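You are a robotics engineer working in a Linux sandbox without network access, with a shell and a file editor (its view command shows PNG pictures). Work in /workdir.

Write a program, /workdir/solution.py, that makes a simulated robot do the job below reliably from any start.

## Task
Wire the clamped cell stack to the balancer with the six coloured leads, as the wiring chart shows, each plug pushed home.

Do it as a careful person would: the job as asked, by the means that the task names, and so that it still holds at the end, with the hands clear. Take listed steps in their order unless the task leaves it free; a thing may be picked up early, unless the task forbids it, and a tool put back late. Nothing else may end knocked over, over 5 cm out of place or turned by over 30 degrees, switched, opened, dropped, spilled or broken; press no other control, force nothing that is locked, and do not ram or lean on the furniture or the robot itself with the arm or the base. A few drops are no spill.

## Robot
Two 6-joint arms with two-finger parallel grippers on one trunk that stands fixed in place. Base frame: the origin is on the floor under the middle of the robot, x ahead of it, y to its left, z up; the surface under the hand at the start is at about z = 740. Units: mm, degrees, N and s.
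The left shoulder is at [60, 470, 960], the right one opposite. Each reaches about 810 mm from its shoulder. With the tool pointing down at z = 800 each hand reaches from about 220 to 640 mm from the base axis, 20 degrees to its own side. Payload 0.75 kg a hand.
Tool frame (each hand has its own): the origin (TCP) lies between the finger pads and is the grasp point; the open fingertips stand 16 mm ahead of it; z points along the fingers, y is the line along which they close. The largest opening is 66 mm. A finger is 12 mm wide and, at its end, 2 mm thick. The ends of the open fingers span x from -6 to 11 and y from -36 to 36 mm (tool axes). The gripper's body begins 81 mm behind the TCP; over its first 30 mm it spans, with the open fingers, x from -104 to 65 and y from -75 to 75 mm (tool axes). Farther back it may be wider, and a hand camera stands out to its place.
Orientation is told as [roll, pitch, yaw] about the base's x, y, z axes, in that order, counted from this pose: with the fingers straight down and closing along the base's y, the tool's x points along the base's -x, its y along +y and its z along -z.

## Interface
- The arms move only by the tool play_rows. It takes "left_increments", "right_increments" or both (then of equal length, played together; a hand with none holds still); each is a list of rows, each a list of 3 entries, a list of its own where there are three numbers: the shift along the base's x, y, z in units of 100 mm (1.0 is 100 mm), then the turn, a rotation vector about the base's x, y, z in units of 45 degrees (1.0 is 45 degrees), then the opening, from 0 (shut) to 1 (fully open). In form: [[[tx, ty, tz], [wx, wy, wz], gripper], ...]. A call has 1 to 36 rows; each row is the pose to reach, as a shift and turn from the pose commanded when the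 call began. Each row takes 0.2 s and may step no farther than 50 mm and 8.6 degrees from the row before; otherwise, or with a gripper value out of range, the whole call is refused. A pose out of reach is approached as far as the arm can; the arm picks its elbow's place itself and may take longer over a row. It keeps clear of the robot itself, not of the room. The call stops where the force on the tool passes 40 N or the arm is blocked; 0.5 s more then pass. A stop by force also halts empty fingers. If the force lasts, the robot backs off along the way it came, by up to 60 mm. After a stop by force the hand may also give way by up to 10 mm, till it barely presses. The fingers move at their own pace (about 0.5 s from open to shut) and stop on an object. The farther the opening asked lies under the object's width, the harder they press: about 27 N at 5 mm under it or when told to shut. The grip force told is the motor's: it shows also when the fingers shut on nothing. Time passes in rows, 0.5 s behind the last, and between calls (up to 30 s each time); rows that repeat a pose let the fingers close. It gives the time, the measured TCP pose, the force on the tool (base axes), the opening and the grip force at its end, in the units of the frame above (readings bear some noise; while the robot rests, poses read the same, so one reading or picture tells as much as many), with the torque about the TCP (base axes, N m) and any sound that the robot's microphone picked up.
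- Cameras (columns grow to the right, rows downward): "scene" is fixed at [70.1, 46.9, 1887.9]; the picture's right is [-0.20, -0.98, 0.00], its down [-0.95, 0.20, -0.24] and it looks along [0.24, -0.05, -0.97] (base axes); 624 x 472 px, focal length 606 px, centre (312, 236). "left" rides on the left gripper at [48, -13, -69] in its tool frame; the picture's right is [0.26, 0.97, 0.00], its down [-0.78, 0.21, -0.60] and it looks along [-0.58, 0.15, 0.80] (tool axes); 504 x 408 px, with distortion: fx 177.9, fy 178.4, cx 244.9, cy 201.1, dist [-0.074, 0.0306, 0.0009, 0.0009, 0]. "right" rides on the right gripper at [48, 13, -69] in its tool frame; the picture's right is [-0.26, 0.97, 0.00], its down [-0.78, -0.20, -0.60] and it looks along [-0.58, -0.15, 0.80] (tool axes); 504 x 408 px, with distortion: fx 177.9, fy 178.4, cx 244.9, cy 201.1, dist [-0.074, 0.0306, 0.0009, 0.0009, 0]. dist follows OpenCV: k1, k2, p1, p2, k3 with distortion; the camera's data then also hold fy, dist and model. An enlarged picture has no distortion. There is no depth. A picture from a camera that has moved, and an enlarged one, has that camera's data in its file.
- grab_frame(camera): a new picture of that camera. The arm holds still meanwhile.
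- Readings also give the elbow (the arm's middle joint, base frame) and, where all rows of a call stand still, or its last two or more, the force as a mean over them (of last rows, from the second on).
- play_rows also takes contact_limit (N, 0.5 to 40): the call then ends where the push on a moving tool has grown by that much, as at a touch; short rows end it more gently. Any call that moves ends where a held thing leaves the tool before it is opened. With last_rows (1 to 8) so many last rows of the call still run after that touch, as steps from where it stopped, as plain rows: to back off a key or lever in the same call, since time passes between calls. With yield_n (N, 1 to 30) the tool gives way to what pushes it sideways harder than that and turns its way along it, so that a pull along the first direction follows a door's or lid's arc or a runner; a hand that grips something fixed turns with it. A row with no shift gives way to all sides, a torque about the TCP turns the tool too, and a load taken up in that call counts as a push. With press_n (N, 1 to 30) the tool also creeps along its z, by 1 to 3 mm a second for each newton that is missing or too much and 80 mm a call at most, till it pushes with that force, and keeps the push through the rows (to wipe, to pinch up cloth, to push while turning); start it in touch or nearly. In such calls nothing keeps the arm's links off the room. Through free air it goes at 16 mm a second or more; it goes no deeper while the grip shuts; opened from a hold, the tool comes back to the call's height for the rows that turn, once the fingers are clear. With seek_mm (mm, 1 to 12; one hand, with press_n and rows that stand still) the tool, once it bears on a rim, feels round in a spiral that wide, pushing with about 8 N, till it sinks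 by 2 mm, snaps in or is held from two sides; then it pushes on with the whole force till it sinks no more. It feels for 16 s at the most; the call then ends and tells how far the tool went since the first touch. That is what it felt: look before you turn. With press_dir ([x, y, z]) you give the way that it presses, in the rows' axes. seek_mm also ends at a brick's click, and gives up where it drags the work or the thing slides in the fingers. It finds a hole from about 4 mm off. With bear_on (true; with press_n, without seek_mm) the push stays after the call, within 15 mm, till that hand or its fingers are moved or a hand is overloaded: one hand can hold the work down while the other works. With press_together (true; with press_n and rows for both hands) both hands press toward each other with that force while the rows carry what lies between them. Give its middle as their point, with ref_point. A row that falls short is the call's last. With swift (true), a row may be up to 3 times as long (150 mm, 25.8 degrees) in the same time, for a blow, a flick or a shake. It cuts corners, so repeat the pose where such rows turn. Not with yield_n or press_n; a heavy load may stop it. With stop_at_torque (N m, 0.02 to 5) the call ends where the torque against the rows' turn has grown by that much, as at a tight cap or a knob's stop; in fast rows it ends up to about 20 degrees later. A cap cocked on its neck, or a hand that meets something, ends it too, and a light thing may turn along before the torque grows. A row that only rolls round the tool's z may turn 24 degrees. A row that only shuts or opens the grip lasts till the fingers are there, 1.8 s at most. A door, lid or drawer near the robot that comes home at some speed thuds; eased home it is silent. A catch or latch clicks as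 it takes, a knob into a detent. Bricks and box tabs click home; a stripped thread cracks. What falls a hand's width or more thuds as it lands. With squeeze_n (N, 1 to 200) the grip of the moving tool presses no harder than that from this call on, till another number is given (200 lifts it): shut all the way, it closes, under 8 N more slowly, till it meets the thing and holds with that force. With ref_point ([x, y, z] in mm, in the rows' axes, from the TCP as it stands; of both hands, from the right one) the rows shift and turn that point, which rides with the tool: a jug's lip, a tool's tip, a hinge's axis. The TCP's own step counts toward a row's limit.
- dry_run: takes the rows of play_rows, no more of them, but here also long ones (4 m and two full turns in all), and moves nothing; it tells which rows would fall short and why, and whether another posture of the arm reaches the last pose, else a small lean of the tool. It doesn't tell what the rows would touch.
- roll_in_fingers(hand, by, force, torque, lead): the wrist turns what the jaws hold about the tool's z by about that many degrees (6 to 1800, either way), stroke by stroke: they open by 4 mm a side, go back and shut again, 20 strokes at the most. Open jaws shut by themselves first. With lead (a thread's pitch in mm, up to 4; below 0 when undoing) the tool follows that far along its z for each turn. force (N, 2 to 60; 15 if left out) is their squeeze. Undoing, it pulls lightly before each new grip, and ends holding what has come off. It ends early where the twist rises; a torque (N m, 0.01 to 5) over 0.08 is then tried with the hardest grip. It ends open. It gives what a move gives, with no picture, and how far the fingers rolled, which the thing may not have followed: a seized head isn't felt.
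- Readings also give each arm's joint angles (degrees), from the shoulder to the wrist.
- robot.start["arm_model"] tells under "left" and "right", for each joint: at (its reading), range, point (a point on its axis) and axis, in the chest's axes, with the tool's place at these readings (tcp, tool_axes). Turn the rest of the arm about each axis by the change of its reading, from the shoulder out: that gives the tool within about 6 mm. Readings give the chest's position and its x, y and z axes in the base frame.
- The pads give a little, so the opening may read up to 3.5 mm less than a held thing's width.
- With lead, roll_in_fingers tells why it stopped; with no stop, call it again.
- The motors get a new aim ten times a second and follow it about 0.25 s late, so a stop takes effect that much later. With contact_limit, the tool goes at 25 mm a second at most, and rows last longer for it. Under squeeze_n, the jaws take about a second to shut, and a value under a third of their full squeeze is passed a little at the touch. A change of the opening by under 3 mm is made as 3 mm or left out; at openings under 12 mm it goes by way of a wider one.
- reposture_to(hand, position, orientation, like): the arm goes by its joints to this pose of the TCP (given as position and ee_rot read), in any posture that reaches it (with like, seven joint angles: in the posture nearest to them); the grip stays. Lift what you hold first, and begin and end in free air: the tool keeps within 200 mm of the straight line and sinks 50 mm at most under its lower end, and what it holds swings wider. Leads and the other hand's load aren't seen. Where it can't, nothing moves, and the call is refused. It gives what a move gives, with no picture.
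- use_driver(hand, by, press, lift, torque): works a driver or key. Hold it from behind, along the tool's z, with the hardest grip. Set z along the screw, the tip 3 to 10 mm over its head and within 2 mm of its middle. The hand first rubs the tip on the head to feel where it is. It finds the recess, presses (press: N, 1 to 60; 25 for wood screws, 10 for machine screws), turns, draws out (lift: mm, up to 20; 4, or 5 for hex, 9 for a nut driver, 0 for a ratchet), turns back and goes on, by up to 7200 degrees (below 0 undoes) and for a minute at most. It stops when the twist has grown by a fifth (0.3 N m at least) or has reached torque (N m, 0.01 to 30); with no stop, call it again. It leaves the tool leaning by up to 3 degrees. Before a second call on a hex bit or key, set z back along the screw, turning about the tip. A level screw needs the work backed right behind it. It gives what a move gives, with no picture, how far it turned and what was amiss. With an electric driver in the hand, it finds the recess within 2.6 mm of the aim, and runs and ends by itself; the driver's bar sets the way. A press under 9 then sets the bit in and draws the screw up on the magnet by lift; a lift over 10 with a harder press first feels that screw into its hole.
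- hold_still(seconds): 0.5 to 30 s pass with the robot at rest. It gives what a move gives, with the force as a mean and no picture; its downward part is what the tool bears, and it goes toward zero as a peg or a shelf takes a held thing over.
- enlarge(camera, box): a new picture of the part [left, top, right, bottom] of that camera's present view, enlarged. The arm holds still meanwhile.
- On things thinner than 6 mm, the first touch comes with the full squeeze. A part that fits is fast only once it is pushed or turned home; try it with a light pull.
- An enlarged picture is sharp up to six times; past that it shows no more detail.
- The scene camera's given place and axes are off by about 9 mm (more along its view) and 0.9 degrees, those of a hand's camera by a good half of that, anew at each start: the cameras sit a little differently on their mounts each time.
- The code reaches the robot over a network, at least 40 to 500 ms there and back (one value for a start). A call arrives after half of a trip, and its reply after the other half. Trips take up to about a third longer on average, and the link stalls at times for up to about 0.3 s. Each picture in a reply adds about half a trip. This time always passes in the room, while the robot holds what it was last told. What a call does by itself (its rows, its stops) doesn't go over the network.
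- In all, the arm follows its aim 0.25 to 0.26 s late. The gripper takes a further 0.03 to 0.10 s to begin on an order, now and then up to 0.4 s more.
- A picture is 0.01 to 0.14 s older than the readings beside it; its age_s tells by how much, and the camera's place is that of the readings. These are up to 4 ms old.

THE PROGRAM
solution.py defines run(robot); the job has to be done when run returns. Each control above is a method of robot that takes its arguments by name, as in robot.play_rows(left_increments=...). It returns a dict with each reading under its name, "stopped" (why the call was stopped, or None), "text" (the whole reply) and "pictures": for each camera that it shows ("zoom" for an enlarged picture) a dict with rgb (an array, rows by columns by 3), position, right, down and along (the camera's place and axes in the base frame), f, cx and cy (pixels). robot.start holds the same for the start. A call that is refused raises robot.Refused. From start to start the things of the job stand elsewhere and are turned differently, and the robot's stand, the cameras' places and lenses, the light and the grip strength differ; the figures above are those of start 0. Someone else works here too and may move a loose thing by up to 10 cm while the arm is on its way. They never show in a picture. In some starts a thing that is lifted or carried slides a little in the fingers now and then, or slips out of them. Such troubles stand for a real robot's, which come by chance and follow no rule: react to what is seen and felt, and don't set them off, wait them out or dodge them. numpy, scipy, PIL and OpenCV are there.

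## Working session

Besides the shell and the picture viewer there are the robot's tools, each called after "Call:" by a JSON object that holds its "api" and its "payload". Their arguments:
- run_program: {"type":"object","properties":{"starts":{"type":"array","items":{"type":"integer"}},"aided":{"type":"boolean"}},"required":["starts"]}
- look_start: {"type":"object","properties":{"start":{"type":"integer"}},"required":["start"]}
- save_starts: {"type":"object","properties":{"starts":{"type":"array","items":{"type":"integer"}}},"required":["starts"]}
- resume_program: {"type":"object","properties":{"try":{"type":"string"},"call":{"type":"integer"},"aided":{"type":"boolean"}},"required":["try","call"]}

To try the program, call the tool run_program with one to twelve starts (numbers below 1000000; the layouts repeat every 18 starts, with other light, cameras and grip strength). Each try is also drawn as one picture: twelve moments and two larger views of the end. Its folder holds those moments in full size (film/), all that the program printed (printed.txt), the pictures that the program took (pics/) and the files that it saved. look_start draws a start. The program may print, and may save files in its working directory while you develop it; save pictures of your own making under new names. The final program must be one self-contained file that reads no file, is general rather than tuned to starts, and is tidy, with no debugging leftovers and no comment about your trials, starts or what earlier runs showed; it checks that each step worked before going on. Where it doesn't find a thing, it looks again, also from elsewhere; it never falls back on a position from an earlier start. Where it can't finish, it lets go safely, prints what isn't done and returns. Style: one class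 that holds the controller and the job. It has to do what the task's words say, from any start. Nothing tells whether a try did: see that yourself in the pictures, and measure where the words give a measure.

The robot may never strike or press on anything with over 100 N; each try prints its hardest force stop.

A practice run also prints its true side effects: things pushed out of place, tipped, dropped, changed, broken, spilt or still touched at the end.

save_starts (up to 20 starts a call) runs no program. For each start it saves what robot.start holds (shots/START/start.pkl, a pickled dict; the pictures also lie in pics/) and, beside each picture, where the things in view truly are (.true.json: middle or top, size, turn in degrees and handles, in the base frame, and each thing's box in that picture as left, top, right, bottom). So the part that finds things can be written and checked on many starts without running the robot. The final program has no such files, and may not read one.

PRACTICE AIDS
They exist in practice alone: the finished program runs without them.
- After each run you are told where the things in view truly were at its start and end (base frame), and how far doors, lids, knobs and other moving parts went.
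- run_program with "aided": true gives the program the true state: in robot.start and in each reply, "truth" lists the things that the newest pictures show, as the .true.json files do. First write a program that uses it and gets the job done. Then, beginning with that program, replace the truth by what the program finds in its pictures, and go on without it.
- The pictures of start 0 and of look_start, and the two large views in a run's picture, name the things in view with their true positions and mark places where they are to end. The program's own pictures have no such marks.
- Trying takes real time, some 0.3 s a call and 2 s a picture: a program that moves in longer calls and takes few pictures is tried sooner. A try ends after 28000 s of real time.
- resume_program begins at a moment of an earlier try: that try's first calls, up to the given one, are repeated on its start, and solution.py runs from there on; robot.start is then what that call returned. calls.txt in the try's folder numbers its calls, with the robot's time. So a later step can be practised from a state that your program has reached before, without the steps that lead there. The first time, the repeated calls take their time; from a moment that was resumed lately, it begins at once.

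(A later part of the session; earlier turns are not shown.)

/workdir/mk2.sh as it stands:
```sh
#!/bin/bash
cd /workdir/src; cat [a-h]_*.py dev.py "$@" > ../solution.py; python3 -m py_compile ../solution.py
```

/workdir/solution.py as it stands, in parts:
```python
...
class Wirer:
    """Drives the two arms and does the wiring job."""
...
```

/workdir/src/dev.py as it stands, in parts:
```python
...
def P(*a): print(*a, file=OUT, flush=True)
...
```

```bash
cd /workdir && cat src/d_base.py
```

```text
class Wirer:
    """Drives the two arms and does the wiring job."""

    def __init__(self, robot):
        self.robot = robot
        self.reading = robot.start
        self.lens = {hand: robot.start['pictures'][hand] for hand in SIDE}
        self.opening = {hand: FULL_OPENING for hand in SIDE}
        self.offsets = {hand: np.zeros(6) for hand in SIDE}
        self.mount = {hand: camera_mount(hand) for hand in SIDE}
        self.grey = {}
        self.panel = {}
        self.table = TABLE_HEIGHT
        self.lying = {colour: [] for colour in WIRING}
        self.plugged = {}
        self.misses = []
        self.snapped = False
        self.held = {hand: None for hand in SIDE}

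    # ---- state ----

    def read_joints(self, hand, pose=None):
        """Joint angles as the motors tell them, for the tool pose that they report."""
        told = np.delete(np.array(self.reading[hand + '_joint angles'], float), 2)
        if pose is None:
            turn = Rotation.from_euler('xyz', self.reading[hand + '_ee_rot'], degrees=True).as_matrix()
            pose = rigid(turn @ np.diag([-1.0, 1, -1]), self.reading[hand + '_position'])
        q = backward(hand, pose)
        return q if q is not None and np.abs(q - told).max() < 3 else told

    def joints(self, hand):
        return self.read_joints(hand) + self.offsets[hand]

    def tool(self, hand):
        return forward(hand, self.joints(hand))

    def force(self, hand):
        return np.array(self.reading[hand + '_force'], float)

    def socket(self, name):
        panel, point = SOCKETS[name]
        return apply(self.panel[panel], point)

    def clearance(self, hand, q, opening, loose=(), load=None):
        """Least gap between the arm and the room; the fingertips may come down to the table."""
        centres, radii = arm_spheres(hand, q, opening)
        if load:
            centres = np.vstack([centres, apply(forward(hand, q) @ load.pose, [PLUG_TAIL * Z, PLUG_TIP * Z])])
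            radii = np.r_[radii, 8, 8]
        gaps = [centres[:, 2] - self.table + 12 * (radii < 8), box_distance(centres, (-300, -700, 0), (165, 700, 845))]
        for key, pose in self.panel.items():
            panel = PANELS[key]
            gaps.append(box_distance(apply(inverse(pose), centres), (*panel.low, -200), (*panel.high, 0))
                        + 4 * (radii < 8))
        if 'stack' in self.panel:
            local = apply(inverse(self.panel['stack']), centres)
            gaps += [box_distance(local, (215, -340, -200), (600, 250, 230)), 300 - local[:, 0],
                     box_distance(local, (-60, 530, -200), (600, 900, 0))]
        for name in self.plugged:
            foot = self.socket(name)
            gaps.append(np.minimum(segment_distance(centres, foot, foot + 26 * Z) - 8,
                                   segment_distance(centres, foot, foot + 46 * Z) - 3))
        for plug in loose:
            gaps.append(segment_distance(centres, *apply(plug, [-12 * Z, 12 * Z])) - PLUG_HALF + 6 * (radii < 5))
        return (np.min(gaps, axis=0) - radii).min()

    # ---- motion ----

    def play(self, moves, **options):
        """Plays rows of (shift in mm, turn in degrees) for one hand or both; tells whether they ran to their end."""
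        for hand, rows in moves.items():
            grip = float(np.clip(self.opening[hand] / FULL_OPENING, 0, 1))
            options[hand + '_increments'] = [[[float(v) / 100 for v in step], [float(v) / 45 for v in turn], grip]
                                             for step, turn in rows]
        self.reading = self.robot.play_rows(**options)
        self.snapped |= 'snap' in self.reading['text']
        return not self.reading['stopped']

    def follow(self, paths, speed):
        """Moves each of these hands through a dense list of joint angles that begins where its arm is."""
        progress = {}
        for hand, path in paths.items():
            poses = [forward(hand, q - self.offsets[hand]) for q in path]
            costs = [max(apart(a, b) / speed, np.linalg.norm(turn_between(a, b)) / 7, np.abs(r - q).max() / 9, 1e-6)
                     for a, b, q, r in zip(poses, poses[1:], path, path[1:])]
            progress[hand] = np.r_[0, np.cumsum(costs)]
        count, poses = int(np.ceil(max((marks[-1] for marks in progress.values()), default=0))), {}
        for hand, path in paths.items():
            marks = np.linspace(0, progress[hand][-1], count + 1)
            poses[hand] = [forward(hand, q - self.offsets[hand]) for q in
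                           np.array([np.interp(marks, progress[hand], column) for column in np.transpose(path)]).T]
        for first in range(0, count, 24):
            if not self.play({hand: [(pose[:3, 3] - way[first][:3, 3], turn_between(way[first], pose))
                                     for pose in way[first + 1:first + 25]] for hand, way in poses.items()}):
                return False
        return True

    def stretch(self, hand, a, b):
        """Joint angles from a to b: the wrist turns evenly while the fingers keep to a straight line."""
        start, end = forward(hand, a)[:3, 3], forward(hand, b)[:3, 3]
        count = int(max(np.linalg.norm(end - start) / 15, np.abs(b - a).max() / 6)) + 1
        path = []
        for share in np.linspace(0, 1, count + 1)[1:]:
            q = a + share * (b - a)
            pose = forward(hand, q)
            miss = start + share * (end - start) - pose[:3, 3]
            slopes = np.array([forward(hand, q + step)[:3, 3] - pose[:3, 3] for step in np.eye(6)[:3]]).T
            q[:3] += np.linalg.solve(slopes.T @ slopes + 0.3 * np.eye(3), slopes.T @ miss)
            path.append(q)
        return path

    def path_through(self, hand, keys):
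        path = [self.joints(hand)]
        for q in keys:
            path += self.stretch(hand, path[-1], q)
        return path

    def raised(self, hand, q, height):
        """Joint angles with the fingers at least that high, the wrist as it is."""
        goal = forward(hand, q)[:3, 3]
        goal[2] = max(goal[2], height)
        fit = least_squares(lambda v: np.r_[forward(hand, np.r_[v, q[3:]])[:3, 3] - goal, 0.05 * (v - q[:3])],
                            np.clip(q[:3], JOINT_RANGE[:3, 0] + 6, JOINT_RANGE[:3, 1] - 6),
                            bounds=(JOINT_RANGE[:3, 0] + 5, JOINT_RANGE[:3, 1] - 5))
        return np.r_[fit.x, q[3:]]

    def path_clearance(self, hand, path):
        """Least gap along a path, where it is tighter than at its ends."""
        opening = max(self.reading[hand + '_opening'], self.opening[hand])
        other = arm_spheres(OTHER[hand], self.joints(OTHER[hand]), self.reading[OTHER[hand] + '_opening'])
        gaps = np.array([min(self.clearance(hand, q, opening, load=self.held[hand]),
                             spheres_distance(arm_spheres(hand, q, opening), other)) for q in path])
        steps = np.arange(len(path))
        allowed = np.minimum(np.minimum(gaps[0] - 2 + 3 * steps, gaps[-1] - 2 + 3 * steps[::-1]), 25)
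        return min((gaps - allowed).min(), min(joint_margin(q) for q in path[1:]) + 6)

    def travel(self, hand, goal, speed=40):
        """Goes to these joint angles, over the top of whatever is in the way; tells whether the hand got there."""
        for heights in ((0, 80, 140, 200, 260, 320), (260, 320)) if goal is not None else ():
            here, best = self.joints(hand), None
            for height in heights:
                path = self.path_through(hand, [self.raised(hand, q, self.table + height) for q in (here, goal) if height] + [goal])
                gap = self.path_clearance(hand, path)
                if best is None or gap > best[0]:
                    best = gap, path
                if gap >= 0:
                    break
            if self.follow({hand: best[1]}, speed):
                return True
            self.step(hand, 30 * Z)
        return False

    def step(self, hand, by, turn=(0, 0, 0), speed=10, **options):
        """A short straight move of the commanded pose."""
        count = int(max(np.linalg.norm(by) / speed, np.linalg.norm(turn) / 4)) + 1
        return self.play({hand: [(np.multiply(by, k / count), np.multiply(turn, k / count))
                                 for k in range(1, count + 1)]}, **options)

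    def settle(self, hand, goal, tolerance):
        """Takes out what the soft joints left of the way to a pose; tells whether the hand is near it."""
        pose = self.tool(hand)
        miss, turn = goal[:3, 3] - pose[:3, 3], turn_between(pose, goal)
        if np.linalg.norm(miss) > 60 or np.linalg.norm(turn) > 30:
            return False
        return (np.linalg.norm(miss) < tolerance and np.linalg.norm(turn) < tolerance / 2) or self.step(hand, miss, turn)

    def go(self, hand, pose, tolerance=4, speed=40):
        """Travels to a tool pose and settles there; tells whether the hand got there."""
        return self.travel(hand, backward(hand, pose), speed) and self.settle(hand, pose, tolerance)

    def approach(self, hand, point, goal, axis, stages, tolerance):
        """Brings a point of the hand along an axis to each of these distances from the goal.

        The arm only advances and the wrist corrects sideways, so that the big joints never reverse in their play.
        """
        for count, distance in enumerate(list(stages) + [stages[-1]] * 6):
            pose = self.tool(hand)
            error = goal - apply(pose, point)
            ahead = error @ axis - distance
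            miss = error - (error @ axis) * axis
            if count >= len(stages) and np.linalg.norm(miss) < tolerance and ahead < 1:
                return True
            wrist = apply(pose, -WRIST_LENGTH * Z)
            lever = apply(pose, point) - wrist
            slide = miss - axis * (miss @ lever) / (axis @ lever)
            turn = np.cross(lever, slide) / (lever @ lever)
            advance = axis * max(ahead - slide @ axis, 0) if ahead > 0.7 else 0
            if not self.step(hand, advance + np.cross(turn, pose[:3, 3] - wrist), np.degrees(turn), speed=8):
                return False
        return True

    def wait(self, seconds):
        self.reading = self.robot.hold_still(seconds=seconds)

    def set_opening(self, hand, opening):
        self.opening[hand] = opening
        self.play({hand: [STILL] * 2})

    def park(self, hand):
        pose = frame(-Z, -X, (290, 440 * SIDE[hand], self.table + 290))
        if np.linalg.norm(self.tool(hand)[:3, 3] - pose[:3, 3]) > 40:
            self.travel(hand, backward(hand, pose))

    # ---- looking ----

    def look(self, hand, target, zoom):
        """An enlarged picture around a point, with the camera's calibrated pose."""
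        lens = self.lens[hand]
        size = np.array(lens['rgb'].shape[1::-1])
        p = apply(inverse(self.tool(hand) @ self.mount[hand]), target)
        ray = p[:2] / max(p[2], 1)
        bend = 1 + np.polyval([lens['dist'][1], lens['dist'][0], 0], ray @ ray) if 'dist' in lens else 1
        half = size / 2 / zoom
        middle = np.clip(ray * bend * lens['f'] + [lens['cx'], lens['cy']], half, size - half)
        box = [float(v) for v in np.r_[middle - half, middle + half]]
        picture = self.robot.enlarge(camera=hand, box=box)['pictures']['zoom']
        told = frame(picture['along'], picture['right'], picture['position'])
        q = self.read_joints(hand, told @ inverse(camera_mount(hand)))
        view = SimpleNamespace(hand=hand, q=q, image=np.float32(picture['rgb']), focal=picture['f'],
                               centre=np.array([picture['cx'], picture['cy']]) - 0.5)
        view.free = finger_mask(view, self.mount[hand], self.reading[hand + '_opening'])
        self.place_camera(view)
        if hand in self.grey:
            tint_maps(view, self.grey[hand])
        return view

    def place_camera(self, view):
        view.tool = forward(view.hand, view.q + self.offsets[view.hand])
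        view.camera = view.tool @ self.mount[view.hand]
        view.to_camera = inverse(view.camera)

    def viewpoint(self, hand, target, direction, distance, roll, sight=(-0.16, 0, 1)):
        """Tool pose whose camera sees the target from that direction, along the tool's line of sight."""
        camera = frame(-np.asarray(direction), heading(180 + roll), target + distance * unit(direction))
        return camera @ inverse(frame(sight, X, self.mount[hand][:3, 3]))

    def look_from_above(self, hand, target, distance, zoom, lean=np.zeros(3)):
        """Brings the camera over a point, as nearly from above as the arm allows, and looks; None if it cannot."""
        inward = unit((shoulder(hand) - target) * [1, 1, 0])
        here, options = self.joints(hand), []
        for tilt, roll in itertools.product((0, 0.2, 0.4, 0.7, 1.0), (0, -30, 30, -60, 60, -90, 90)):
            q = backward(hand, self.viewpoint(hand, target, Z + lean + tilt * inward, distance, roll))
            if joint_margin(q) > 8 and self.clearance(hand, q, 0) > 25:
                options.append((100 * tilt + abs(roll) / 3 + np.abs(q - here).max() / 10, q))
        if not options:
            return None
        self.opening[hand] = 0
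        self.travel(hand, min(options, key=lambda option: option[0])[1])
        return self.look(hand, target, zoom)

    # ---- calibration ----

    def find_panels(self):
        """First sight of the stack and the balancer; gives the views that showed them."""
        views = []
        for key, middle in (('balancer', (440, -190)), ('stack', (440, 10))):
            for dx, dy, lean in ((0, 0, 0), (0, -70, 0), (0, 70, 0), (0, 0, -0.3), (60, -100, -0.3), (-60, 100, 0.2)):
                guess = shift((middle[0] + dx, middle[1] + dy, self.table + PANELS[key].height))
                view = self.look_from_above('right', guess[:3, 3], 350, 1.8, lean * X)
                found = view and find_panel(view, key, guess, 130)
                if found and len(found[1]) >= 5:
                    self.panel[key] = shift((*found[0][:2, 3], guess[2, 3]))
                    views.append(view)
                    break
            else:
                raise RuntimeError('the %s was not found' % key)
        return views

    def calibration_poses(self, hand, target, count, random):
        """Varied arm postures that show the target, in a short order."""
        poses = []
        while len(poses) < count:
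            pose = self.viewpoint(hand, target, Z + np.r_[random.uniform(-0.9, 0.9, 2), 0], random.uniform(170, 320),
                                  random.uniform(-90, 90) - 30 * SIDE[hand], (-0.2, random.uniform(-0.5, 0.5), 1))
            q = backward(hand, pose)
            if joint_margin(q) > 10 and self.clearance(hand, q, 0) > 55:
                poses.append(q)
        order = [self.joints(hand)]
        while poses:
            order.append(poses.pop(int(np.argmin([np.abs(q - order[-1]).max() for q in poses]))))
        return order[1:]

    def adjust(self, sightings):
        """Fits joint offsets, camera mounts and panel poses to all the discs seen."""
        spread = np.r_[np.tile([1, 0.5, 0.5, 2.5, 2, 4, 0.35, 0.35, 0.35, 4, 4, 8], 2), np.tile([100, 100, 5, 5], 2)]
        anchors = [np.r_[self.panel[key][:2, 3], TABLE_HEIGHT + PANELS[key].height] for key in PANELS]

        def install(v):
            for hand, part in zip(SIDE, v[:24].reshape(2, 12)):
                self.offsets[hand], self.mount[hand] = part[:6], camera_mount(hand) @ nudge(part[6:])
            for key, anchor, part in zip(PANELS, anchors, v[24:].reshape(2, 4)):
                self.panel[key] = shift(anchor + part[:3]) @ spin(2, part[3])

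        def residual(v):
            install(v)
            errors = [v / spread]
            for view, key, points, pixels, weights in sightings:
                self.place_camera(view)
                errors.append(weights @ (project(view, apply(self.panel[key], points)) - pixels).ravel())
            return np.concatenate(errors)

        install(least_squares(residual, np.zeros(32), x_scale=spread, loss='soft_l1', f_scale=3, max_nfev=12).x)
        self.table = np.mean([self.panel[key][2, 3] - PANELS[key].height for key in PANELS])

    def sight_panels(self, view, span):
        """What a view tells of the panels, weighted by the unsteadiness of the arm's readings."""
        self.place_camera(view)
        sightings = []
        for key, pose in self.panel.items():
            found = visible(view, project(view, pose[:3, 3])) and find_panel(view, key, pose, span)
            if not found or (span > 20 and len(found[1]) < 5):
                continue
            seen = apply(view.to_camera @ found[0], found[1])
            jitter = np.array([(project(view, apply(view.camera @ nudge(step), seen))
                                - project(view, apply(view.camera, seen))).ravel()
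                               for step in np.diag([0.07] * 3 + [0.3] * 3)]).T
            weights = np.linalg.inv(np.linalg.cholesky(jitter @ jitter.T + 0.01 * np.eye(len(jitter))))
            sightings.append((view, key, found[1], found[2], weights))
        return sightings

    def calibrate(self):
        """Learns where the hands and their cameras truly are, from views of the socket panels."""
        self.park('left')
        views, random = self.find_panels(), np.random.default_rng(0)
        sightings = [s for view in views for s in self.sight_panels(view, 30)]
        for hand, targets in (('right', ('balancer', 'stack')), ('left', ('stack', 'stack'))):
            self.opening[hand], good = 0, 0
            for target in targets * 3:
                for q in self.calibration_poses(hand, self.panel[target][:3, 3], 7, random):
                    self.travel(hand, q)
                    views.append(self.look(hand, self.panel[target][:3, 3], 2.2))
                    new = self.sight_panels(views[-1], 60 if good < 4 else 20)
                    sightings += new
                    good += bool(new)
                    if new and good in (1, 2, 4, 7):
                        self.adjust(sightings)
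                if good >= 11:
                    break
            if good < 7:
                raise RuntimeError('the %s camera could not be calibrated' % hand)
            self.park(hand)
        self.adjust(sightings)
        sightings = [s for view in views for s in self.sight_panels(view, 10)]
        self.adjust(sightings)
        top = apply(self.panel['stack'], [[(x, y, 0) for x in range(-40, 40, 4)] for y in range(-60, 60, 4)])
        for hand in SIDE:
            self.grey[hand] = np.median([np.median(sample(view.image, project(view, top)), (0, 1))
                                         for view, key, *_ in sightings if (view.hand, key) == (hand, 'stack')], 0)
```

```bash
cd /workdir && cat src/g_insert.py src/h_job.py
```

```text
    # ---- inserting ----

    def insertion(self, hand, socket, held, avoid=()):
        """Cost and pose of the best way to stand a plug, held like that, in a socket."""
        foot, best = self.socket(socket), (np.inf, None)
        for azimuth in range(0, 360, 15):
            home = frame(-Z, heading(azimuth), foot + PLUG_FACE * Z)
            tool = home @ inverse(held)
            cost = self.reach_cost(hand, (tool, shift(60 * Z) @ tool), BODY_WIDTH + 8)
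            if cost < best[0]:
                eye = apply(tool, self.mount[hand][:3, 3]) + 28 * Z
                tops = [self.socket(name) + height * Z for name in self.plugged for height in (10, 25, 40)]
                hidden = bool(tops) and segment_distance(np.array(tops), eye, foot).min() < 17
                cost += 12 * hidden + abs(backward(hand, tool)[3]) / 15
                cost += sum(20 * (other[:3, 0] @ home[:3, 0] > 0.9) for other in avoid)
                if cost < best[0]:
                    best = cost, home
        return best

    def well_held(self, hand):
        """Whether the plug sits in the fingers so that they can push it home."""
        load = self.held[hand]
        grip = inverse(load.pose)
        corner = apply(grip, (-2, 0, 17.5))
        return (grip[2, 0] > 0 and grip[2, 2] > 0.6 and corner[0] < -2.5 and -11 < corner[2] < 5
                and self.insertion(hand, socket_of(load.colour, hand), load.pose)[1] is not None)

    def sight_socket(self, hand, socket):
        """Looks at the held plug and the socket together; gives the socket's mouth, or None if either is unclear."""
        key, point = SOCKETS[socket]
        panel = self.panel[key]
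        view = self.look(hand, (self.socket(socket) + apply(self.tool(hand) @ self.held[hand].pose, 10 * Z)) / 2, 3)
        if not self.check_hold(hand, view):
            return None
        for reach in (4, 1.5):
            middle = fit_disc(view, panel, point, reach)
            if middle is None:
                return None
            panel = panel @ shift(middle - point)
        return locate_disc(view, apply(panel, point))

    def tip(self, hand):
        return apply(self.tool(hand) @ self.held[hand].pose, PLUG_TIP * Z)

    def lower(self, hand, mouth, heights, tolerance):
        return self.approach(hand, apply(self.held[hand].pose, PLUG_TIP * Z), mouth, -Z, heights, tolerance)

    def thread(self, hand, socket, home):
        """Sets the held plug's pin into the socket's mouth; tells whether it went in.

        A push makes the soft arm slide away from its shoulder, so the pin lands a little short and circles there.
        """
        load = self.held[hand]
        mouth = self.sight_socket(hand, socket) if self.go(hand, shift(60 * Z) @ home @ inverse(load.pose), 4, 30) else None
        if mouth is None:
            return False
        short = unit((shoulder(hand) - mouth) * [1, 1, 0])
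        self.settle(hand, frame(-Z, home[:3, 0], mouth + (PLUG_TIP + 32) * Z) @ inverse(load.pose), 1)
        self.lower(hand, mouth + short, (22, 15, 10, 7), 1.5)
        closer = self.sight_socket(hand, socket)
        if not (self.holds(hand) and self.well_held(hand)):
            return False
        mouth = mouth if closer is None else closer
        self.lower(hand, mouth + 1.3 * short, (4, 2.5), 0.6)
        self.step(hand, -4 * Z, speed=2.5)
        circle = [(1.5 * short + 3 * heading(angle), np.zeros(3)) for angle in range(0, 721, 45)]
        self.play({hand: circle + [(1.5 * short, np.zeros(3))]}, press_n=5, press_dir=[0, 0, -1])
        self.press(hand, 12, 6)
        return self.holds(hand) and mouth[2] - self.tip(hand)[2] > 4.5

    def press(self, hand, force, rows, direction=-1):
        """Pushes straight down (or pulls up), giving way sideways."""
        self.play({hand: [STILL] * rows}, press_n=force, press_dir=[0, 0, direction], yield_n=1)

    def press_home(self, hand):
        """Pushes the threaded plug down firmly; tells whether it snapped in."""
        for force in (28, 30, 30):
            if not self.snapped:
                self.press(hand, force, 15)
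            self.press(hand, 1, 8)
            if self.snapped:
                return True
        return False
    # ---- the job ----

    def refind(self, colour, last):
        """Looks for the loose plugs of a lead: where one was last, then all over the table."""
        side = 1 if last[1] > self.panel['stack'][1, 3] else -1
        return self.search([colour], [(last, np.zeros(3))] + self.survey_places(side) + self.survey_places(-side))

    def fetch(self, colour):
        """Takes the lead up by one of its plugs; tells whether a hand has it."""
        ways, last = self.ways(colour), self.panel['stack'][:3, 3]
        for _ in range(8):
            if not self.lying[colour]:
                self.refind(colour, last)
            plan = self.plan(self.lying[colour], ways)
            if plan is None:
                return False
            last = plan.plug.pose[:3, 3]
            plan = self.aim(plan, ways)
            if plan and self.pick(plan) and self.hoist(plan.hand, apply(plan.plug.pose, -100 * Z)):
                return True
        return False

    def stand_by(self):
        """Brings both held plugs high up on their own sides, so that the cable hangs clear of the panels."""
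        goals = {hand: self.level_posture(hand, self.panel['stack'][:3, 3] + (-60, 175 * SIDE[hand] - 105, 210))[1]
                 for hand in SIDE}
        self.follow({hand: self.path_through(hand, [q]) for hand, q in goals.items() if q is not None}, 20)
        return self.holds('left') and self.holds('right')

    def change_over(self, hand):
        """The other hand takes over holding the lead up, while this one lowers its plug and lets it hang."""
        other = OTHER[hand]
        if self.holds(hand) and self.holds(other) and self.stand_by():
            end, postures = self.meeting_point(other)
            low = self.level_posture(hand, end + 20 * Z + 40 * unit((shoulder(hand) - end) * [1, 1, 0]))[1]
            paths = {other: self.hoist_path(other, postures), hand: self.path_through(hand, [] if low is None else [low])}
            if self.follow(paths, 20) or self.holds(other):
                self.let_go(hand, 45)

    def connect(self, hand):
        """Brings the held plug home in its socket and lets it go; tells whether that was done."""
        socket, tried = socket_of(self.held[hand].colour, hand), []
        for _ in range(5):
            if not (self.holds(hand) and self.well_held(hand)):
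                return False
            load = self.held[hand]
            home = self.insertion(hand, socket, load.pose, tried[1:])[1]
            tried.append(home)
            self.snapped = False
            if (self.thread(hand, socket, home) or self.snapped) and self.press_home(hand):
                self.plugged[socket] = SimpleNamespace(pose=self.tool(hand) @ load.pose, grip=inverse(load.pose))
                self.let_go(hand, 24)
                self.park(hand)
                return True
            self.draw_out(hand, socket)
        return False

    def draw_out(self, hand, socket):
        """Pulls the held plug up till it is clear of the socket; tells whether it is."""
        for force in (12, 22, 30, 30):
            if self.holds(hand) and self.tip(hand)[2] < self.socket(socket)[2] + 10:
                self.press(hand, force, 8, 1)
        return self.holds(hand) and self.tip(hand)[2] > self.socket(socket)[2] + 10

    def unplug(self, hand, colour):
        """Takes a lead's plug out of its socket again, so that the lead can be hung up anew."""
        socket = socket_of(colour, hand)
        plug = self.plugged[socket]
        if not self.holds(OTHER[hand]):
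            self.park(OTHER[hand])
        self.opening[hand] = 26
        if self.go(hand, plug.pose @ plug.grip @ shift(-HOVER * Z)) and self.grasp(hand, colour, plug.pose, plug.grip):
            if self.draw_out(hand, socket):
                del self.plugged[socket]
                self.step(hand, 60 * Z)
            else:
                self.let_go(hand, 24)

    def ready(self, hand):
        return self.holds(hand) and self.check_hold(hand) and self.well_held(hand)

    def wire(self, colour):
        """Takes the next step for a lead, again and again, till both its ends are in; tells whether they are."""
        at_stack, at_balancer = WIRING[colour]
        for _ in range(16):
            holders = [hand for hand in SIDE if self.holds(hand)]
            if at_balancer in self.plugged:
                break
            if at_stack in self.plugged:
                if not (self.ready('right') and self.connect('right')):
                    self.unplug('left', colour)
                    if self.holds('left') and self.holds('right'):
                        self.change_over('right')
            elif not holders:
                if not self.fetch(colour):
                    break
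            elif len(holders) == 1:
                self.offer(holders[0])
                if not self.catch(OTHER[holders[0]]) and self.holds(holders[0]):
                    self.lay_down(holders[0])
            else:
                unfit = [hand for hand in SIDE if not self.ready(hand)]
                if unfit:
                    self.change_over(unfit[0])
                elif self.stand_by() and self.ready('left') and not self.connect('left'):
                    self.change_over('left')
        self.empty_hands()
        return at_balancer in self.plugged

    def empty_hands(self):
        """Lays down what the hands still hold and takes them out of the way."""
        if self.holds('left') and self.holds('right'):
            self.change_over('right')
        for hand in SIDE:
            if self.holds(hand):
                self.lay_down(hand)
        for hand in SIDE:
            self.park(hand)
```

```bash
cd /workdir && cat src/dev.py src/x7.py src/x3.py
```

```text
# ======== development hooks (not part of the final program) ========
import pickle, time, os, traceback
np.set_printoptions(precision=2, suppress=True, linewidth=220)
OUT = open('out.txt', 'w'); LOG = []; CALLS = [0]
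def P(*a): print(*a, file=OUT, flush=True)
STATE = ('opening', 'offsets', 'mount', 'panel', 'table', 'lying', 'plugged', 'held')
class Spy:
    def __init__(s, robot): s._r = robot; s.start = robot.start; s.Refused = robot.Refused; s.truth = robot.start.get('truth'); s.n = 0
    def __getattr__(s, k):
        f = getattr(s._r, k)
        def g(**kw):
            r = f(**kw); s.n += 1; s.truth = r.get('truth') or s.truth; s.last = r
            with open('calls.pkl', 'ab') as fh: pickle.dump((s.n, k, kw, {a: b for a, b in r.items() if a not in ('pictures',)}), fh)
            if r.get('stopped'): P('   [%d] STOP' % s.n, r['stopped'][:110])
            for l in r.get('text', '').split('\n'):
                if 'heard' in l: P('   [%d]' % s.n, l)
            return r
        return g
_look = Wirer.look
def look(self, hand, target, zoom):
    import sys
    v = _look(self, hand, target, zoom)
    d = {k: x for k, x in vars(v).items() if k not in ('tint', 'light', 'smooth')}; d['image'] = v.image.astype(np.uint8); d['free'] = np.packbits(v.free); d['n'] = self.robot.n
    d['tag'] = sys._getframe(1).f_code.co_name + '<' + sys._getframe(2).f_code.co_name; d['truth'] = self.robot.truth; d['target'] = np.array(target)
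    d['state'] = pickle.dumps({k: v for k, v in vars(self).items() if k not in ('robot', 'reading', 'lens')}); d['tools'] = {h: self.tool(h) for h in SIDE}
    d['open'] = self.reading[hand + '_opening']
    with open('views.pkl', 'ab') as f: pickle.dump(d, f)
    v.n = self.robot.n
    return v
Wirer.look = look
def mark(w, name):
    P('MARK', name, 'call', w.robot.n, 't', w.reading['time_s'])
    pickle.dump({k: v for k, v in vars(w).items() if k not in ('robot', 'reading')}, open('state_%d.pkl' % w.robot.n, 'wb'))
def resume(robot, path):
    spy = Spy(robot); w = Wirer.__new__(Wirer); w.robot = spy
    vars(w).update(pickle.load(open('/workdir/runs/' + path, 'rb')))
    spy.n = int(path.split('state_')[1][:-4])
    w.reading = spy.hold_still(seconds=0.5)
    return w
def resume_view(robot, run, n):
    import glob
    spy = Spy(robot); w = Wirer.__new__(Wirer); w.robot = spy
    vars(w).update(pickle.load(open(sorted(glob.glob('/workdir/runs/%s/state_*.pkl' % run))[0], 'rb')))
    with open('/workdir/runs/%s/views.pkl' % run, 'rb') as f:
        while True:
            d = pickle.load(f)
            if d['n'] > n: break
    vars(w).update(pickle.loads(d['state'])); spy.n = n
    w.reading = spy.hold_still(seconds=0.5)
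    return w
def say(w, h, tag=''):
    T = w.tool(h); r = w.reading
    P('  [%d]' % w.robot.n, tag, 't', r['time_s'], T[:3, 3], 'F', r[h + '_force'], 'op', r[h + '_opening'], r[h + '_gripper_force'], 'q', w.joints(h).round(0))
def trace(name, fmt=None):
    f = getattr(Wirer, name)
    def g(self, *a, **k):
        n0 = self.robot.n; t0 = time.process_time(); r = f(self, *a, **k)
        try: txt = fmt(self, a, r) if fmt else ''
        except Exception as e: txt = 'fmt ' + repr(e)
        P('[%d-%d] %s%s -> %s %s' % (n0, self.robot.n, name, [x for x in a if isinstance(x, str)], r if isinstance(r, (bool, str, np.bool_, type(None))) else '*', txt))
        return r
    setattr(Wirer, name, g)
def lean_of(G): return np.degrees(np.arctan2(G[2, 2], -G[0, 2]))
def showplan(w, p): return p and 'c%.0f %s op%d lean%.0f st%.0f at %s az%.0f lit%d' % (p.cost, p.hand, p.opening, lean_of(p.grip), apply(p.grip, (-2, 0, 17.5))[2], (p.plug.pose[:3, 3] - w.panel['stack'][:3, 3]).round(0), bearing(p.plug.pose[:3, 2]), len(p.plug.litter))
def showhold(w, h):
    L = w.held[h]
    if not L: return 'empty'
    G = inverse(L.pose); return 'lean%.1f corner%s yaw%.1f roll%.1f op%.1f' % (lean_of(G), apply(G, (-2, 0, 17.5)).round(1), np.degrees(L.pose[1, 2]), np.degrees(L.pose[1, 0]), w.reading[h + '_opening'])
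trace('aim', lambda w, a, r: showplan(w, r))
trace('close_on', lambda w, a, r: 'op %.1f miss %s' % (w.reading[a[0] + '_opening'], (inverse(a[1]) @ w.tool(a[0]))[:3, 3].round(1)))
trace('approach', lambda w, a, r: 'err %s' % (apply(w.tool(a[0]), a[1]) - a[2]).round(1))
trace('check_hold', lambda w, a, r: showhold(w, a[0]))
trace('sight_socket', lambda w, a, r: '%s tip-m %s' % ((r - w.socket(a[1])).round(1), (w.tip(a[0]) - r).round(1)))
_thread = Wirer.thread
def thread(w, h, s, home):
    r = _thread(w, h, s, home)
    if w.holds(h): P('   thread', s, r, 'az%.0f q%s tip %s tilt %s' % (bearing(home[:3, 0]), w.joints(h).round(0), (w.tip(h) - w.socket(s)).round(1), np.degrees((w.tool(h) @ w.held[h].pose)[:2, 2]).round(1)))
    if not r and w.holds(h): w.sight_socket(h, s)
    return r
Wirer.thread = thread
trace('press_home', lambda w, a, r: 'z %.1f F%s' % (apply(w.tool(a[0]) @ w.held[a[0]].pose, 16 * Z)[2] - w.table, w.force(a[0])))
trace('press', lambda w, a, r: '%s z %.1f F%s' % (a[1], (lambda p: p[2] - min(w.socket(n)[2] + 1e3 * (abs(w.socket(n)[1] - p[1]) > 30) for n in SOCKETS))(apply(w.tool(a[0]) @ w.held[a[0]].pose, 32 * Z)), w.force(a[0])))
trace('meeting_point', lambda w, a, r: str((r[0] - w.panel['stack'][:3, 3]).round(0)))
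for n in ('hoist', 'catch', 'wire', 'fetch', 'connect', 'change_over', 'unplug', 'lay_down', 'draw_out', 'offer', 'refind'): trace(n)
_flp = find_hanging_plug
def find_hanging_plug(view, colour, guess, size):
    r = _flp(view, colour, guess, size)
    P('    [%d] hanging%d' % (view.n, size), None if r is None else '%s tilt %.0f' % ((r[:3, 3] - guess[:3, 3]).round(0), np.degrees(np.arccos(-r[2, 2]))))
    return r
def overview(w, tag):
    v = w.robot.enlarge(camera='scene', box=box_of(w))['pictures']['zoom']['rgb']
    cv2.imwrite('ov_%03d_%s.png' % (w.robot.n, tag), v[..., ::-1])
def box_of(w):
    p = w.scene
    c = apply(inverse(frame(p['along'], p['right'], p['position'])), w.panel['stack'][:3, 3] + (0, -100, -20))
    u = np.array([p['cx'], p['cy']]) + p['f'] * c[:2] / c[2]; h = np.array([150, 113.])
    return [float(x) for x in np.r_[u - h, u + h]]
def push(w, h, strat, level, ref, mouth, sign=-1, dlevel=3):
    T = w.tool(h); inward = unit((shoulder(h) - mouth) * [1, 1, 0]); A = range(45, 721, 45)
    turn = turn_between(T, ref); turn[2] = 0
    tip = apply(T @ inverse(ref), mouth); dev = (mouth - tip) * [1, 1, 0]
    lever = T[:3, 3] - mouth; opt = dict(press_n=level, press_dir=[0, 0, sign])
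    def row(s, t): return (s + np.cross(np.radians(t), lever), t)
    ramp = lambda k: min(1, (k + 1) / 3)
    if strat == 'A': w.play({h: [STILL] * 12}, yield_n=1, **opt)
    if strat == 'B':
        c = -sign * 0.3 * dlevel * inward
        w.play({h: [row(ramp(k) * (c + 4 * heading(a)), np.zeros(3)) for k, a in enumerate(A)] + [row(c, np.zeros(3))]}, **opt)
    if strat == 'C':
        w.play({h: [(np.zeros(3), ramp(k) * (1.3 * turn + 2.5 * heading(a))) for k, a in enumerate(A)] + [(np.zeros(3), 1.3 * turn)]}, yield_n=1, ref_point=[float(x) for x in -lever], **opt)
    if strat == 'D':
        w.play({h: [row(ramp(k) * (2 * dev + 3 * heading(a)), ramp(k) * turn) for k, a in enumerate(A)] + [row(2 * dev, turn)]}, **opt)
    if strat == 'E':
        w.play({h: [row(ramp(k) * 2 * dev, ramp(k) * (turn + 2 * heading(a))) for k, a in enumerate(A)] + [row(2 * dev, turn)]}, **opt)
def run(robot):
    w = Wirer(Spy(robot)); w.scene = robot.start['pictures']['scene']; R = open('bench.txt', 'w')
    w.calibrate(); c = 'red'
    w.search([c], w.survey_places(-1)); w.fetch(c)
    for _ in range(3):
        hs = [h for h in SIDE if w.holds(h)]
        if len(hs) == 1: w.offer(hs[0]); w.catch(OTHER[hs[0]])
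        bad = [h for h in SIDE if not w.ready(h)]
        if not bad: break
        w.change_over(bad[0])
    mark(w, 'both'); rng = np.random.default_rng(int(abs(w.panel['stack'][0, 3] * 100)))
    for rep in range(2):
      for h in ('right', 'left'):
        w.stand_by(); s = socket_of(c, h)
        for strat in rng.permutation(list('ABCDE')):
            if not w.holds(h): return
            w.check_hold(h); home = w.insertion(h, s, w.held[h].pose)[1]
            if home is None: break
            w.well_held = lambda hand: True
            w.snapped = False
            if not w.thread(h, s, home): w.draw_out(h, s); continue
            before = showhold(w, h); ref = w.tool(h); mouth = w.tip(h) + 8 * Z; z0 = w.tip(h)[2]; log = []
            for level in (15, 18, 21, 24, 27):
                if w.snapped: break
                push(w, h, strat, level, ref, mouth); log.append('%d:%.1f' % (level, w.tip(h)[2] - z0))
            T = w.tool(h); dev = (apply(T @ inverse(ref), mouth) - mouth).round(1); tl = turn_between(ref, T).round(1); snapped = w.snapped
            w.press(h, 1, 8); out = []
            for level in (10, 15, 20, 25, 29):
                if not w.holds(h) or w.tip(h)[2] > z0 + 12: break
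                push(w, h, 'C' if rep else 'D', level, ref, mouth, 1, 5); out.append(level)
            print(h, strat, 'az%.0f' % bearing(home[:3, 0]), 'SNAP' if snapped else '----', ' '.join(log), dev, tl, 'out', out[-1:], before[:30], 'g', w.reading[h + '_gripper_force'], file=R, flush=True)
            if not w.draw_out(h, s): return
def run(robot):
    w = Wirer(Spy(robot)); w.scene = robot.start['pictures']['scene']
    w.calibrate()
    for side, cs in ((1, ('black', 'white', 'green')), (-1, ('blue', 'red', 'yellow'))):
        P('search', w.search(cs, w.survey_places(side)), w.robot.n)
    for c in ('blue', 'red', 'yellow', 'black', 'green', 'white'):
        mark(w, c)
        ok = w.wire(c)
        overview(w, c)
    mark(w, 'end')
    print(sorted(w.plugged))
```

```bash
cd /workdir && python3 - <<'E'
s=open('src/x7.py').read()
s=s.replace("            w.well_held = lambda hand: True\n","            Wirer.well_held = lambda self, hand: True\n")
s=s.replace("def run(robot):\n","def main(robot):\n")
open('src/x7.py','w').write(s)
for f in ('x3.py',):
    s=open('src/'+f).read().replace("def run(robot):\n","def main(robot):\n"); open('src/'+f,'w').write(s)
s=open('src/dev.py').read()
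s+='''
def run(robot):
    try: main(robot)
    except Exception as e:
        P(traceback.format_exc()); print('CRASH', repr(e)[:150])
'''
open('src/dev.py','w').write(s)
E
./mk2.sh x7.py && tail -5 solution.py
```

```text
            for level in (10, 15, 20, 25, 29):
                if not w.holds(h) or w.tip(h)[2] > z0 + 12: break
                push(w, h, 'C' if rep else 'D', level, ref, mouth, 1, 5); out.append(level)
            print(h, strat, 'az%.0f' % bearing(home[:3, 0]), 'SNAP' if snapped else '----', ' '.join(log), dev, tl, 'out', out[-1:], before[:30], 'g', w.reading[h + '_gripper_force'], file=R, flush=True)
            if not w.draw_out(h, s): return
```

```bash
cd /workdir && cat src/e_find.py src/f_take.py
```

```text
    # ---- finding the plugs ----

    def loose_count(self, colour):
        return 2 - sum(name in self.plugged for name in WIRING[colour])

    def note_plugs(self, view, middle, size):
        """Updates the lying plugs from what a view shows of the table, in a square around middle."""
        boxes = [apply(self.panel[key], list(itertools.product(*zip((*panel.low, -panel.height), (*panel.high, 0)))))
                 for key, panel in PANELS.items()]
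        view.free &= ~silhouette(view, boxes, 1)
        for colour in WIRING:
            found = []
            plane = shift((middle[0], middle[1], self.table + PLUG_HALF))
            for guess in spot_plugs(view, colour, plane, size) if self.loose_count(colour) else ():
                fit = fit_plug(view, colour, guess, (4, 3, 5, 1.2, 1.5, 1.5))
                if fit.body > 0.7 and fit.pin > 0.55 and all(apart(fit.pose, plug.pose) > 9 for plug in found):
                    pose = frame(fit.pose[:3, 2] * [1, 1, 0], Z, fit.pose[:3, 3])
                    found.append(SimpleNamespace(colour=colour, pose=pose, litter=self.litter(view, pose)))
            for old in self.lying[colour]:
                around = apply(old.pose, [(0, y, z) for y in (-12, 12) for z in (-20, 0, 35)])
                in_sight = visible(view, project(view, around)).all() and np.abs(around - middle)[:, :2].max() < size
                if not in_sight and all(apart(old.pose, plug.pose) > 12 for plug in found):
                    found.append(old)
            self.lying[colour] = found[:self.loose_count(colour)]

    def litter(self, view, pose):
        """Places on the table around a plug, 2 mm apart, where something else lies."""
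        places = apply(pose, [(2 - PLUG_HALF, y, z) for y in range(-22, 23, 2) for z in range(-40, 50, 2)])
        pixels = project(view, places)
        scale = view.focal / np.linalg.norm(pose[:3, 3] - view.camera[:3, 3])
        own = silhouette(view, [apply(pose, part) for part in PLUG_PARTS], 2 + scale)
        bare = np.where(own | ~view.free, np.float32(1), view.tint['mat'])
        return places[sample(bare, pixels[None])[0] < 0.4]

    def search(self, colours, places):
        """Looks at the table from above, place by place, till all loose plugs of these colours are known."""
        for place, lean in places:
            if all(len(self.lying[colour]) >= self.loose_count(colour) for colour in colours):
                return True
            target = np.array([place[0], place[1], self.table])
            hand = 'left' if target[1] > self.panel['stack'][1, 3] else 'right'
            self.park(OTHER[hand])
            view = self.look_from_above(hand, target, 320, 1.9, lean)
            if view:
                self.note_plugs(view, target, 260)
        return all(len(self.lying[colour]) >= self.loose_count(colour) for colour in colours)

    def survey_places(self, side):
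        """Places to look at on one side of the table, each with the camera's lean: first plainly, then askew."""
        offsets = {1: ((-70, 300), (-100, 110), (70, 330), (90, 130)),
                   -1: ((-70, -470), (-110, -260), (-130, -60), (70, -470), (110, -130))}[side]
        return [(self.panel['stack'][:2, 3] + offset, np.array(lean))
                for lean in ((0, 0, 0), (-0.4, 0.3 * side, 0)) for offset in offsets]

    # ---- taking a plug ----

    def reach_cost(self, hand, poses, opening, loose=()):
        """How awkward these tool poses are for the arm; infinite where it cannot or must not take them."""
        cost = 0
        for pose in poses:
            q = backward(hand, pose)
            margin = joint_margin(q)
            gap = self.clearance(hand, q, opening, loose) if margin > 3 else 0
            if gap < 1.5:
                return np.inf
            cost = max(cost, 40 / margin + 12 / gap)
        return cost

    def grasp_cost(self, hand, plug, grip, opening):
        """Cost of a grasp on the table, by the arm's posture and by what lies in the fingers' way."""
        pose = plug.pose @ grip
        others = [other.pose for plugs in self.lying.values() for other in plugs if other is not plug]
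        cost = self.reach_cost(hand, (pose, pose @ shift(-HOVER * Z)), opening, others)
        for height, weight in ((3, 2.0), (11, 0.4)):
            x, y, z = apply(inverse(pose), plug.litter.reshape(-1, 3) + height * Z).T
            back = np.maximum(17.5 - z, 0)
            cost += weight * np.sum((z < 19) & (np.abs(y) < opening / 2 + 4) & (x > -4 - 0.4 * back) & (x < 9.5 + 0.2 * back))
        return cost + sum(10 + 30 * (np.linalg.norm(turn_between(pose, missed)) < 12)
                          for missed in self.misses if apart(pose, missed) < 20)

    def ways(self, colour):
        """All ways to take a plug from the table, the cheapest first; a grip that cannot insert costs more."""
        ways = []
        for hand in SIDE:
            grips = [(abs(station) / 2 + 44 - lean, grip_pose(lean, station, 4))
                     for lean, station in itertools.product((44, 40), (0, 3, -4))]
            grips = [(cost + self.insertion(hand, socket_of(colour, hand), inverse(grip))[0], grip) for cost, grip in grips]
            grips += [(45 + abs(station) / 2, grip_pose(lean, station - 3 * facing, 4.5, facing))
                      for lean, station, facing in itertools.product((0, -25, 25, 40), (0, -8, 8), (1, -1))]
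            ways += [SimpleNamespace(hand=hand, cost=cost + 24 / (opening - 16), grip=grip, opening=opening)
                     for (cost, grip), opening in itertools.product(grips, (28, 22, 19))]
        return sorted(ways, key=lambda way: way.cost)

    def plan(self, plugs, ways, limit=np.inf):
        """The cheapest of these ways for one of these plugs, or None."""
        best = None
        for way, plug in itertools.product(ways, plugs):
            if way.cost >= limit:
                break
            cost = way.cost + self.grasp_cost(way.hand, plug, way.grip, way.opening)
            if cost < limit:
                best, limit = SimpleNamespace(**{**vars(way), 'cost': cost, 'plug': plug}), cost
        return best

    def aim(self, plan, ways):
        """Hovers over the planned plug and plans anew from close by; None if that plan no longer holds."""
        hand, colour = plan.hand, plan.plug.colour
        self.park(OTHER[hand])
        for _ in range(3):
            hover, known = plan.plug.pose @ plan.grip @ shift(-HOVER * Z), plan.plug
            self.opening[hand] = plan.opening
            if not self.go(hand, hover):
                break
            self.note_plugs(self.look(hand, apply(known.pose, 4 * Z), 2), known.pose[:3, 3], 130)
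            self.lying[colour] = [plug for plug in self.lying[colour] if plug is not known]
            near = [plug for plug in self.lying[colour] if apart(plug.pose, known.pose) < 12]
            plan = self.plan(near[:1], [way for way in ways if way.hand == hand])
            if plan is None:
                break
            wanted = plan.plug.pose @ plan.grip @ shift(-HOVER * Z)
            if apart(hover, wanted) < 22 and np.linalg.norm(turn_between(hover, wanted)) < 15:
                return plan
        self.misses.append(hover @ shift(HOVER * Z))
        return None

    def close_on(self, hand, pose):
        """Goes from hovering to a grasp pose and shuts the fingers; tells whether they met a plug's body."""
        if (self.settle(hand, pose @ shift(-(HOVER - 12) * Z), 2)
                and self.approach(hand, 14 * Z, apply(pose, 14 * Z), pose[:3, 2], (24, 12, 5, 0), 1.0)):
            opening = self.opening[hand]
            self.set_opening(hand, 0)
            if abs(self.reading[hand + '_opening'] - BODY_WIDTH) < 1.6:
                return True
            self.set_opening(hand, opening)
        self.step(hand, -HOVER * pose[:3, 2], speed=15)
        return False

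    def grasp(self, hand, colour, plug, grip):
        """Takes hold of a plug that is in that pose; tells whether the hand has it."""
        if self.close_on(hand, plug @ grip):
            self.held[hand] = SimpleNamespace(colour=colour, pose=inverse(grip))
            self.held[hand].pose[[0, 2], 3] = (inverse(self.tool(hand)) @ plug)[[0, 2], 3]
        return self.holds(hand)

    def pick(self, plan):
        """Takes the plug from the table and lifts it; tells whether the hand has it."""
        hand, plug = plan.hand, plan.plug
        self.opening[hand] = plan.opening
        self.misses.append(plug.pose @ plan.grip)
        if not self.grasp(hand, plug.colour, plug.pose, plan.grip):
            return False
        self.lying[plug.colour] = []
        self.step(hand, 70 * Z, speed=12)
        self.check_hold(hand)
        return self.holds(hand)

    def holds(self, hand):
        """Whether the fingers still have some part of the lead between them."""
        if self.reading[hand + '_opening'] < 1:
            self.held[hand] = None
        return self.held[hand] is not None

    def check_hold(self, hand, view=None):
        """Sees how the plug sits in the fingers now; tells whether that could be made out."""
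        load = self.held[hand]
        if self.holds(hand):
            view = view or self.look(hand, apply(self.tool(hand) @ load.pose, 12 * Z), 3)
            for reach in (0.4, 1, 2.5):
                fit = fit_plug(view, load.colour, view.tool @ load.pose, (1.2, 6, 1, 4, 0.7, 4), reach)
                if fit.body > 0.5 and fit.pin > 0.55 and fit.match > 0.45:
                    load.pose = inverse(view.tool) @ fit.pose
                    return True
        return False

    def let_go(self, hand, opening):
        """Opens the fingers and draws them back."""
        self.held[hand] = None
        self.set_opening(hand, opening)
        self.step(hand, -HOVER * self.tool(hand)[:3, 2], speed=12)

    # ---- taking the plug that hangs from the other hand ----

    def hoist_postures(self, hand, end):
        """Ways to hold a lead up so that its far plug hangs at that point, as (cost, joint angles), the best first.

        An upright plug is tipped with its tail toward the other arm, where its cable already is.
        """
        load, here, options = self.held[hand], self.joints(hand), []
        outward, upright = bearing(end - shoulder(hand)), (self.tool(hand) @ load.pose)[2, 2] < -0.8
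        for yaw, pitch, roll in itertools.product(range(-45, 46, 15), (-0.9, -0.5, -0.2, 0.1, 0.4), range(-120, 121, 20)):
            pose = frame(heading(outward + yaw) + pitch * Z, -Z, (0, 0, 0)) @ spin(2, roll)
            plug = pose @ load.pose
            if -0.8 < plug[2, 2] < 0.3:
                cable = hanging_cable(plug)
                q = backward(hand, shift(end - cable[-1]) @ pose)
                if joint_margin(q) > 4 and cable_gap(hand, pose, cable) > 10:
                    wrong_way = 20 * upright * max(0.6 - plug[1, 2] * SIDE[hand], 0)
                    options.append((60 / joint_margin(q) + 3 * abs(plug[2, 2]) + np.abs(q - here).max() / 40 + wrong_way, q))
        return sorted(options, key=lambda option: option[0])

    def hoist_path(self, hand, postures, through=()):
        """Path to the best of these postures on which the hanging cable keeps off the hand."""
        paths = []
        for cost, q in postures[:12]:
            path = self.path_through(hand, [*through, q])
            poses = [forward(hand, q) for q in path[3::2]]
            gaps = [cable_gap(hand, pose, hanging_cable(pose @ self.held[hand].pose)) for pose in poses]
            rises = [-(pose @ self.held[hand].pose)[2, 2] for pose in [self.tool(hand)] + poses]
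            paths.append((cost - min(gaps + [0]) + 50 * max(max(rises) - max(rises[0], 0.8), 0), path))
        return min(paths, key=lambda option: option[0], default=(0, [self.joints(hand)]))[1]

    def level_posture(self, hand, point):
        """Cost and joint angles that hold the plug at a point, its cable rising clear of the hand."""
        options = [(np.inf, None)]
        for rise, yaw in itertools.product((90, 70, 50, 30, 10), range(-60, 61, 15)):
            ahead, c, s = heading(bearing(point - shoulder(hand)) + yaw), np.cos(np.radians(rise)), np.sin(np.radians(rise))
            pose = frame(-c * ahead - s * Z, c * Z - s * ahead, point) @ inverse(self.held[hand].pose)
            cost = self.reach_cost(hand, [pose], 45)
            if cost < np.inf:
                cost += (90 - rise) / 20 + abs(yaw) / 30 + np.abs(backward(hand, pose) - self.joints(hand)).max() / 60
                options.append((cost, backward(hand, pose)))
        return min(options, key=lambda option: option[0])

    def catch_pose(self, hand, plug, avoid=()):
        """Cost and pose, with x toward the hand, of a hanging plug as that hand had best take it."""
        options, tail = [(np.inf, None)], apply(plug, PLUG_TAIL * Z)
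        for yaw in range(-75, 76, 15):
            pose = frame(plug[:3, 2], heading(bearing(shoulder(hand) - plug[:3, 3]) + yaw), plug[:3, 3])
            grasp = pose @ AIR_GRIP
            cost = self.reach_cost(hand, [grasp @ shift(-d * Z) for d in (-5, HOVER + 20)], 45)
            if cost < np.inf:
                cost += max(2 - cable_gap(hand, grasp, [tail, tail + 400 * Z]), 0) / 2 + abs(yaw) / 40
                cost += 6 * abs((pose[:3, 0] @ plug[:3, 0]) * (pose[:3, 0] @ plug[:3, 1]))
                cost += sum(60 * max(other[:3, 0] @ pose[:3, 0] - 0.6, 0) for other in avoid)
                options.append((cost + np.linalg.norm(turn_between(self.tool(hand), grasp)) / 15, pose))
        return min(options, key=lambda option: option[0])

    def meeting_point(self, holder):
        """Where a lead's end can hang for the other hand to take, with the holder's postures for it."""
        options = []
        for side, height in itertools.product(range(-50, 151, 50), (250, 280)):
            end = np.array([self.panel['stack'][0, 3] - 95, side * SIDE[holder], self.table + height])
            postures = self.hoist_postures(holder, end)
            if postures:
                options.append((postures[0][0] + self.catch_pose(OTHER[holder], frame(-Z, X, end))[0] - height / 30, end, postures))
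        return min(options, key=lambda option: option[0], default=(0, end, []))[1:]

    def hoist(self, hand, over):
        """Lifts the held lead clear of the table, over that point; tells whether the hand still has it."""
        for height in (200, 170, 130, 80):
            postures = self.hoist_postures(hand, np.r_[over[:2], self.table + height])
            if postures:
                self.follow({hand: self.hoist_path(hand, postures, [self.raised(hand, self.joints(hand), self.table + 220)])}, 25)
                break
        return self.holds(hand)

    def offer(self, hand):
        """Holds the hanging lead where the other hand can take its end."""
        self.park(OTHER[hand])
        self.follow({hand: self.hoist_path(hand, self.meeting_point(hand)[1])}, 20)

    def spot_hanging(self, hand, sides):
        """Looks for the hanging plug from a new side, with the lead first lifted for a picture of the background."""
        holder = OTHER[hand]
        load, low = self.held[holder], self.joints(holder)
        guess = frame(-Z, X, hanging_cable(self.tool(holder) @ load.pose)[-1])
        side = self.catch_pose(hand, guess, sides)[1]
        if side is None:
            return None
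        sides.append(side)
        self.follow({holder: self.path_through(holder, [self.raised(holder, low, self.tool(holder)[2, 3] + 80)])}, 20)
        self.opening[hand] = 45
        self.travel(hand, backward(hand, side @ AIR_GRIP @ shift(-(HOVER + 60) * Z)))
        self.wait(1)
        background = self.look(hand, guess[:3, 3], 1.8)
        self.follow({holder: self.path_through(holder, [low])}, 10)
        self.wait(2)
        view = self.look(hand, guess[:3, 3], 1.8)
        drop_background(view, background)
        return find_hanging_plug(view, load.colour, guess, 110)

    def take_hanging(self, hand, plug):
        """Closes in on a hanging plug that was seen in that pose and takes it; tells whether the hand has it well."""
        colour = self.held[OTHER[hand]].colour
        for _ in range(6):
            goal = None if plug is None else self.catch_pose(hand, plug)[1]
            if goal is None or not self.holds(OTHER[hand]):
                break
            hover = goal @ AIR_GRIP @ shift(-HOVER * Z)
            if apart(hover, self.tool(hand)) > 14 or np.linalg.norm(turn_between(hover, self.tool(hand))) > 8:
                self.go(hand, hover, 8)
            elif self.grasp(hand, colour, goal, AIR_GRIP):
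                if (self.check_hold(hand) and self.well_held(hand)) or not self.holds(OTHER[hand]):
                    return True
                self.let_go(hand, 45)
                self.wait(3)
            plug = find_hanging_plug(self.look(hand, plug[:3, 3], 2.4), colour, plug, 50)
        return False

    def catch(self, hand):
        """Takes the plug that hangs from the other hand; tells whether this hand has it."""
        sides = []
        return any(self.holds(OTHER[hand]) and self.take_hanging(hand, self.spot_hanging(hand, sides)) for _ in range(4))

    def lay_down(self, hand):
        """Lays the held lead on the table, on the hand's own side, and lets it go."""
        self.park(OTHER[hand])
        load, options = self.held[hand], []
        others = [plug.pose for plugs in self.lying.values() for plug in plugs]
        for x, y, azimuth, roll in itertools.product((-60, 0), (290, 360, 430), range(120, 241, 20), range(0, 360, 90)):
            place = self.panel['stack'][:3, 3] * [1, 1, 0] + (x, y * SIDE[hand] - 100, self.table + PLUG_HALF + 8)
            pose = frame(heading(azimuth), Z, place) @ spin(2, roll) @ inverse(load.pose)
            cost = self.reach_cost(hand, (pose, shift(HOVER * Z) @ pose), 28, others) + abs(azimuth - 180) / 20
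            options.append((cost + sum(max(90 - apart(pose, other), 0) / 10 for other in others), pose))
        pose = min(options, key=lambda option: option[0])[1]
        self.hoist(hand, pose[:3, 3] + 100 * X)
        if self.go(hand, shift(HOVER * Z) @ pose, speed=20):
            self.step(hand, -HOVER * Z, contact_limit=10)
        self.let_go(hand, 28)
        self.park(hand)
```

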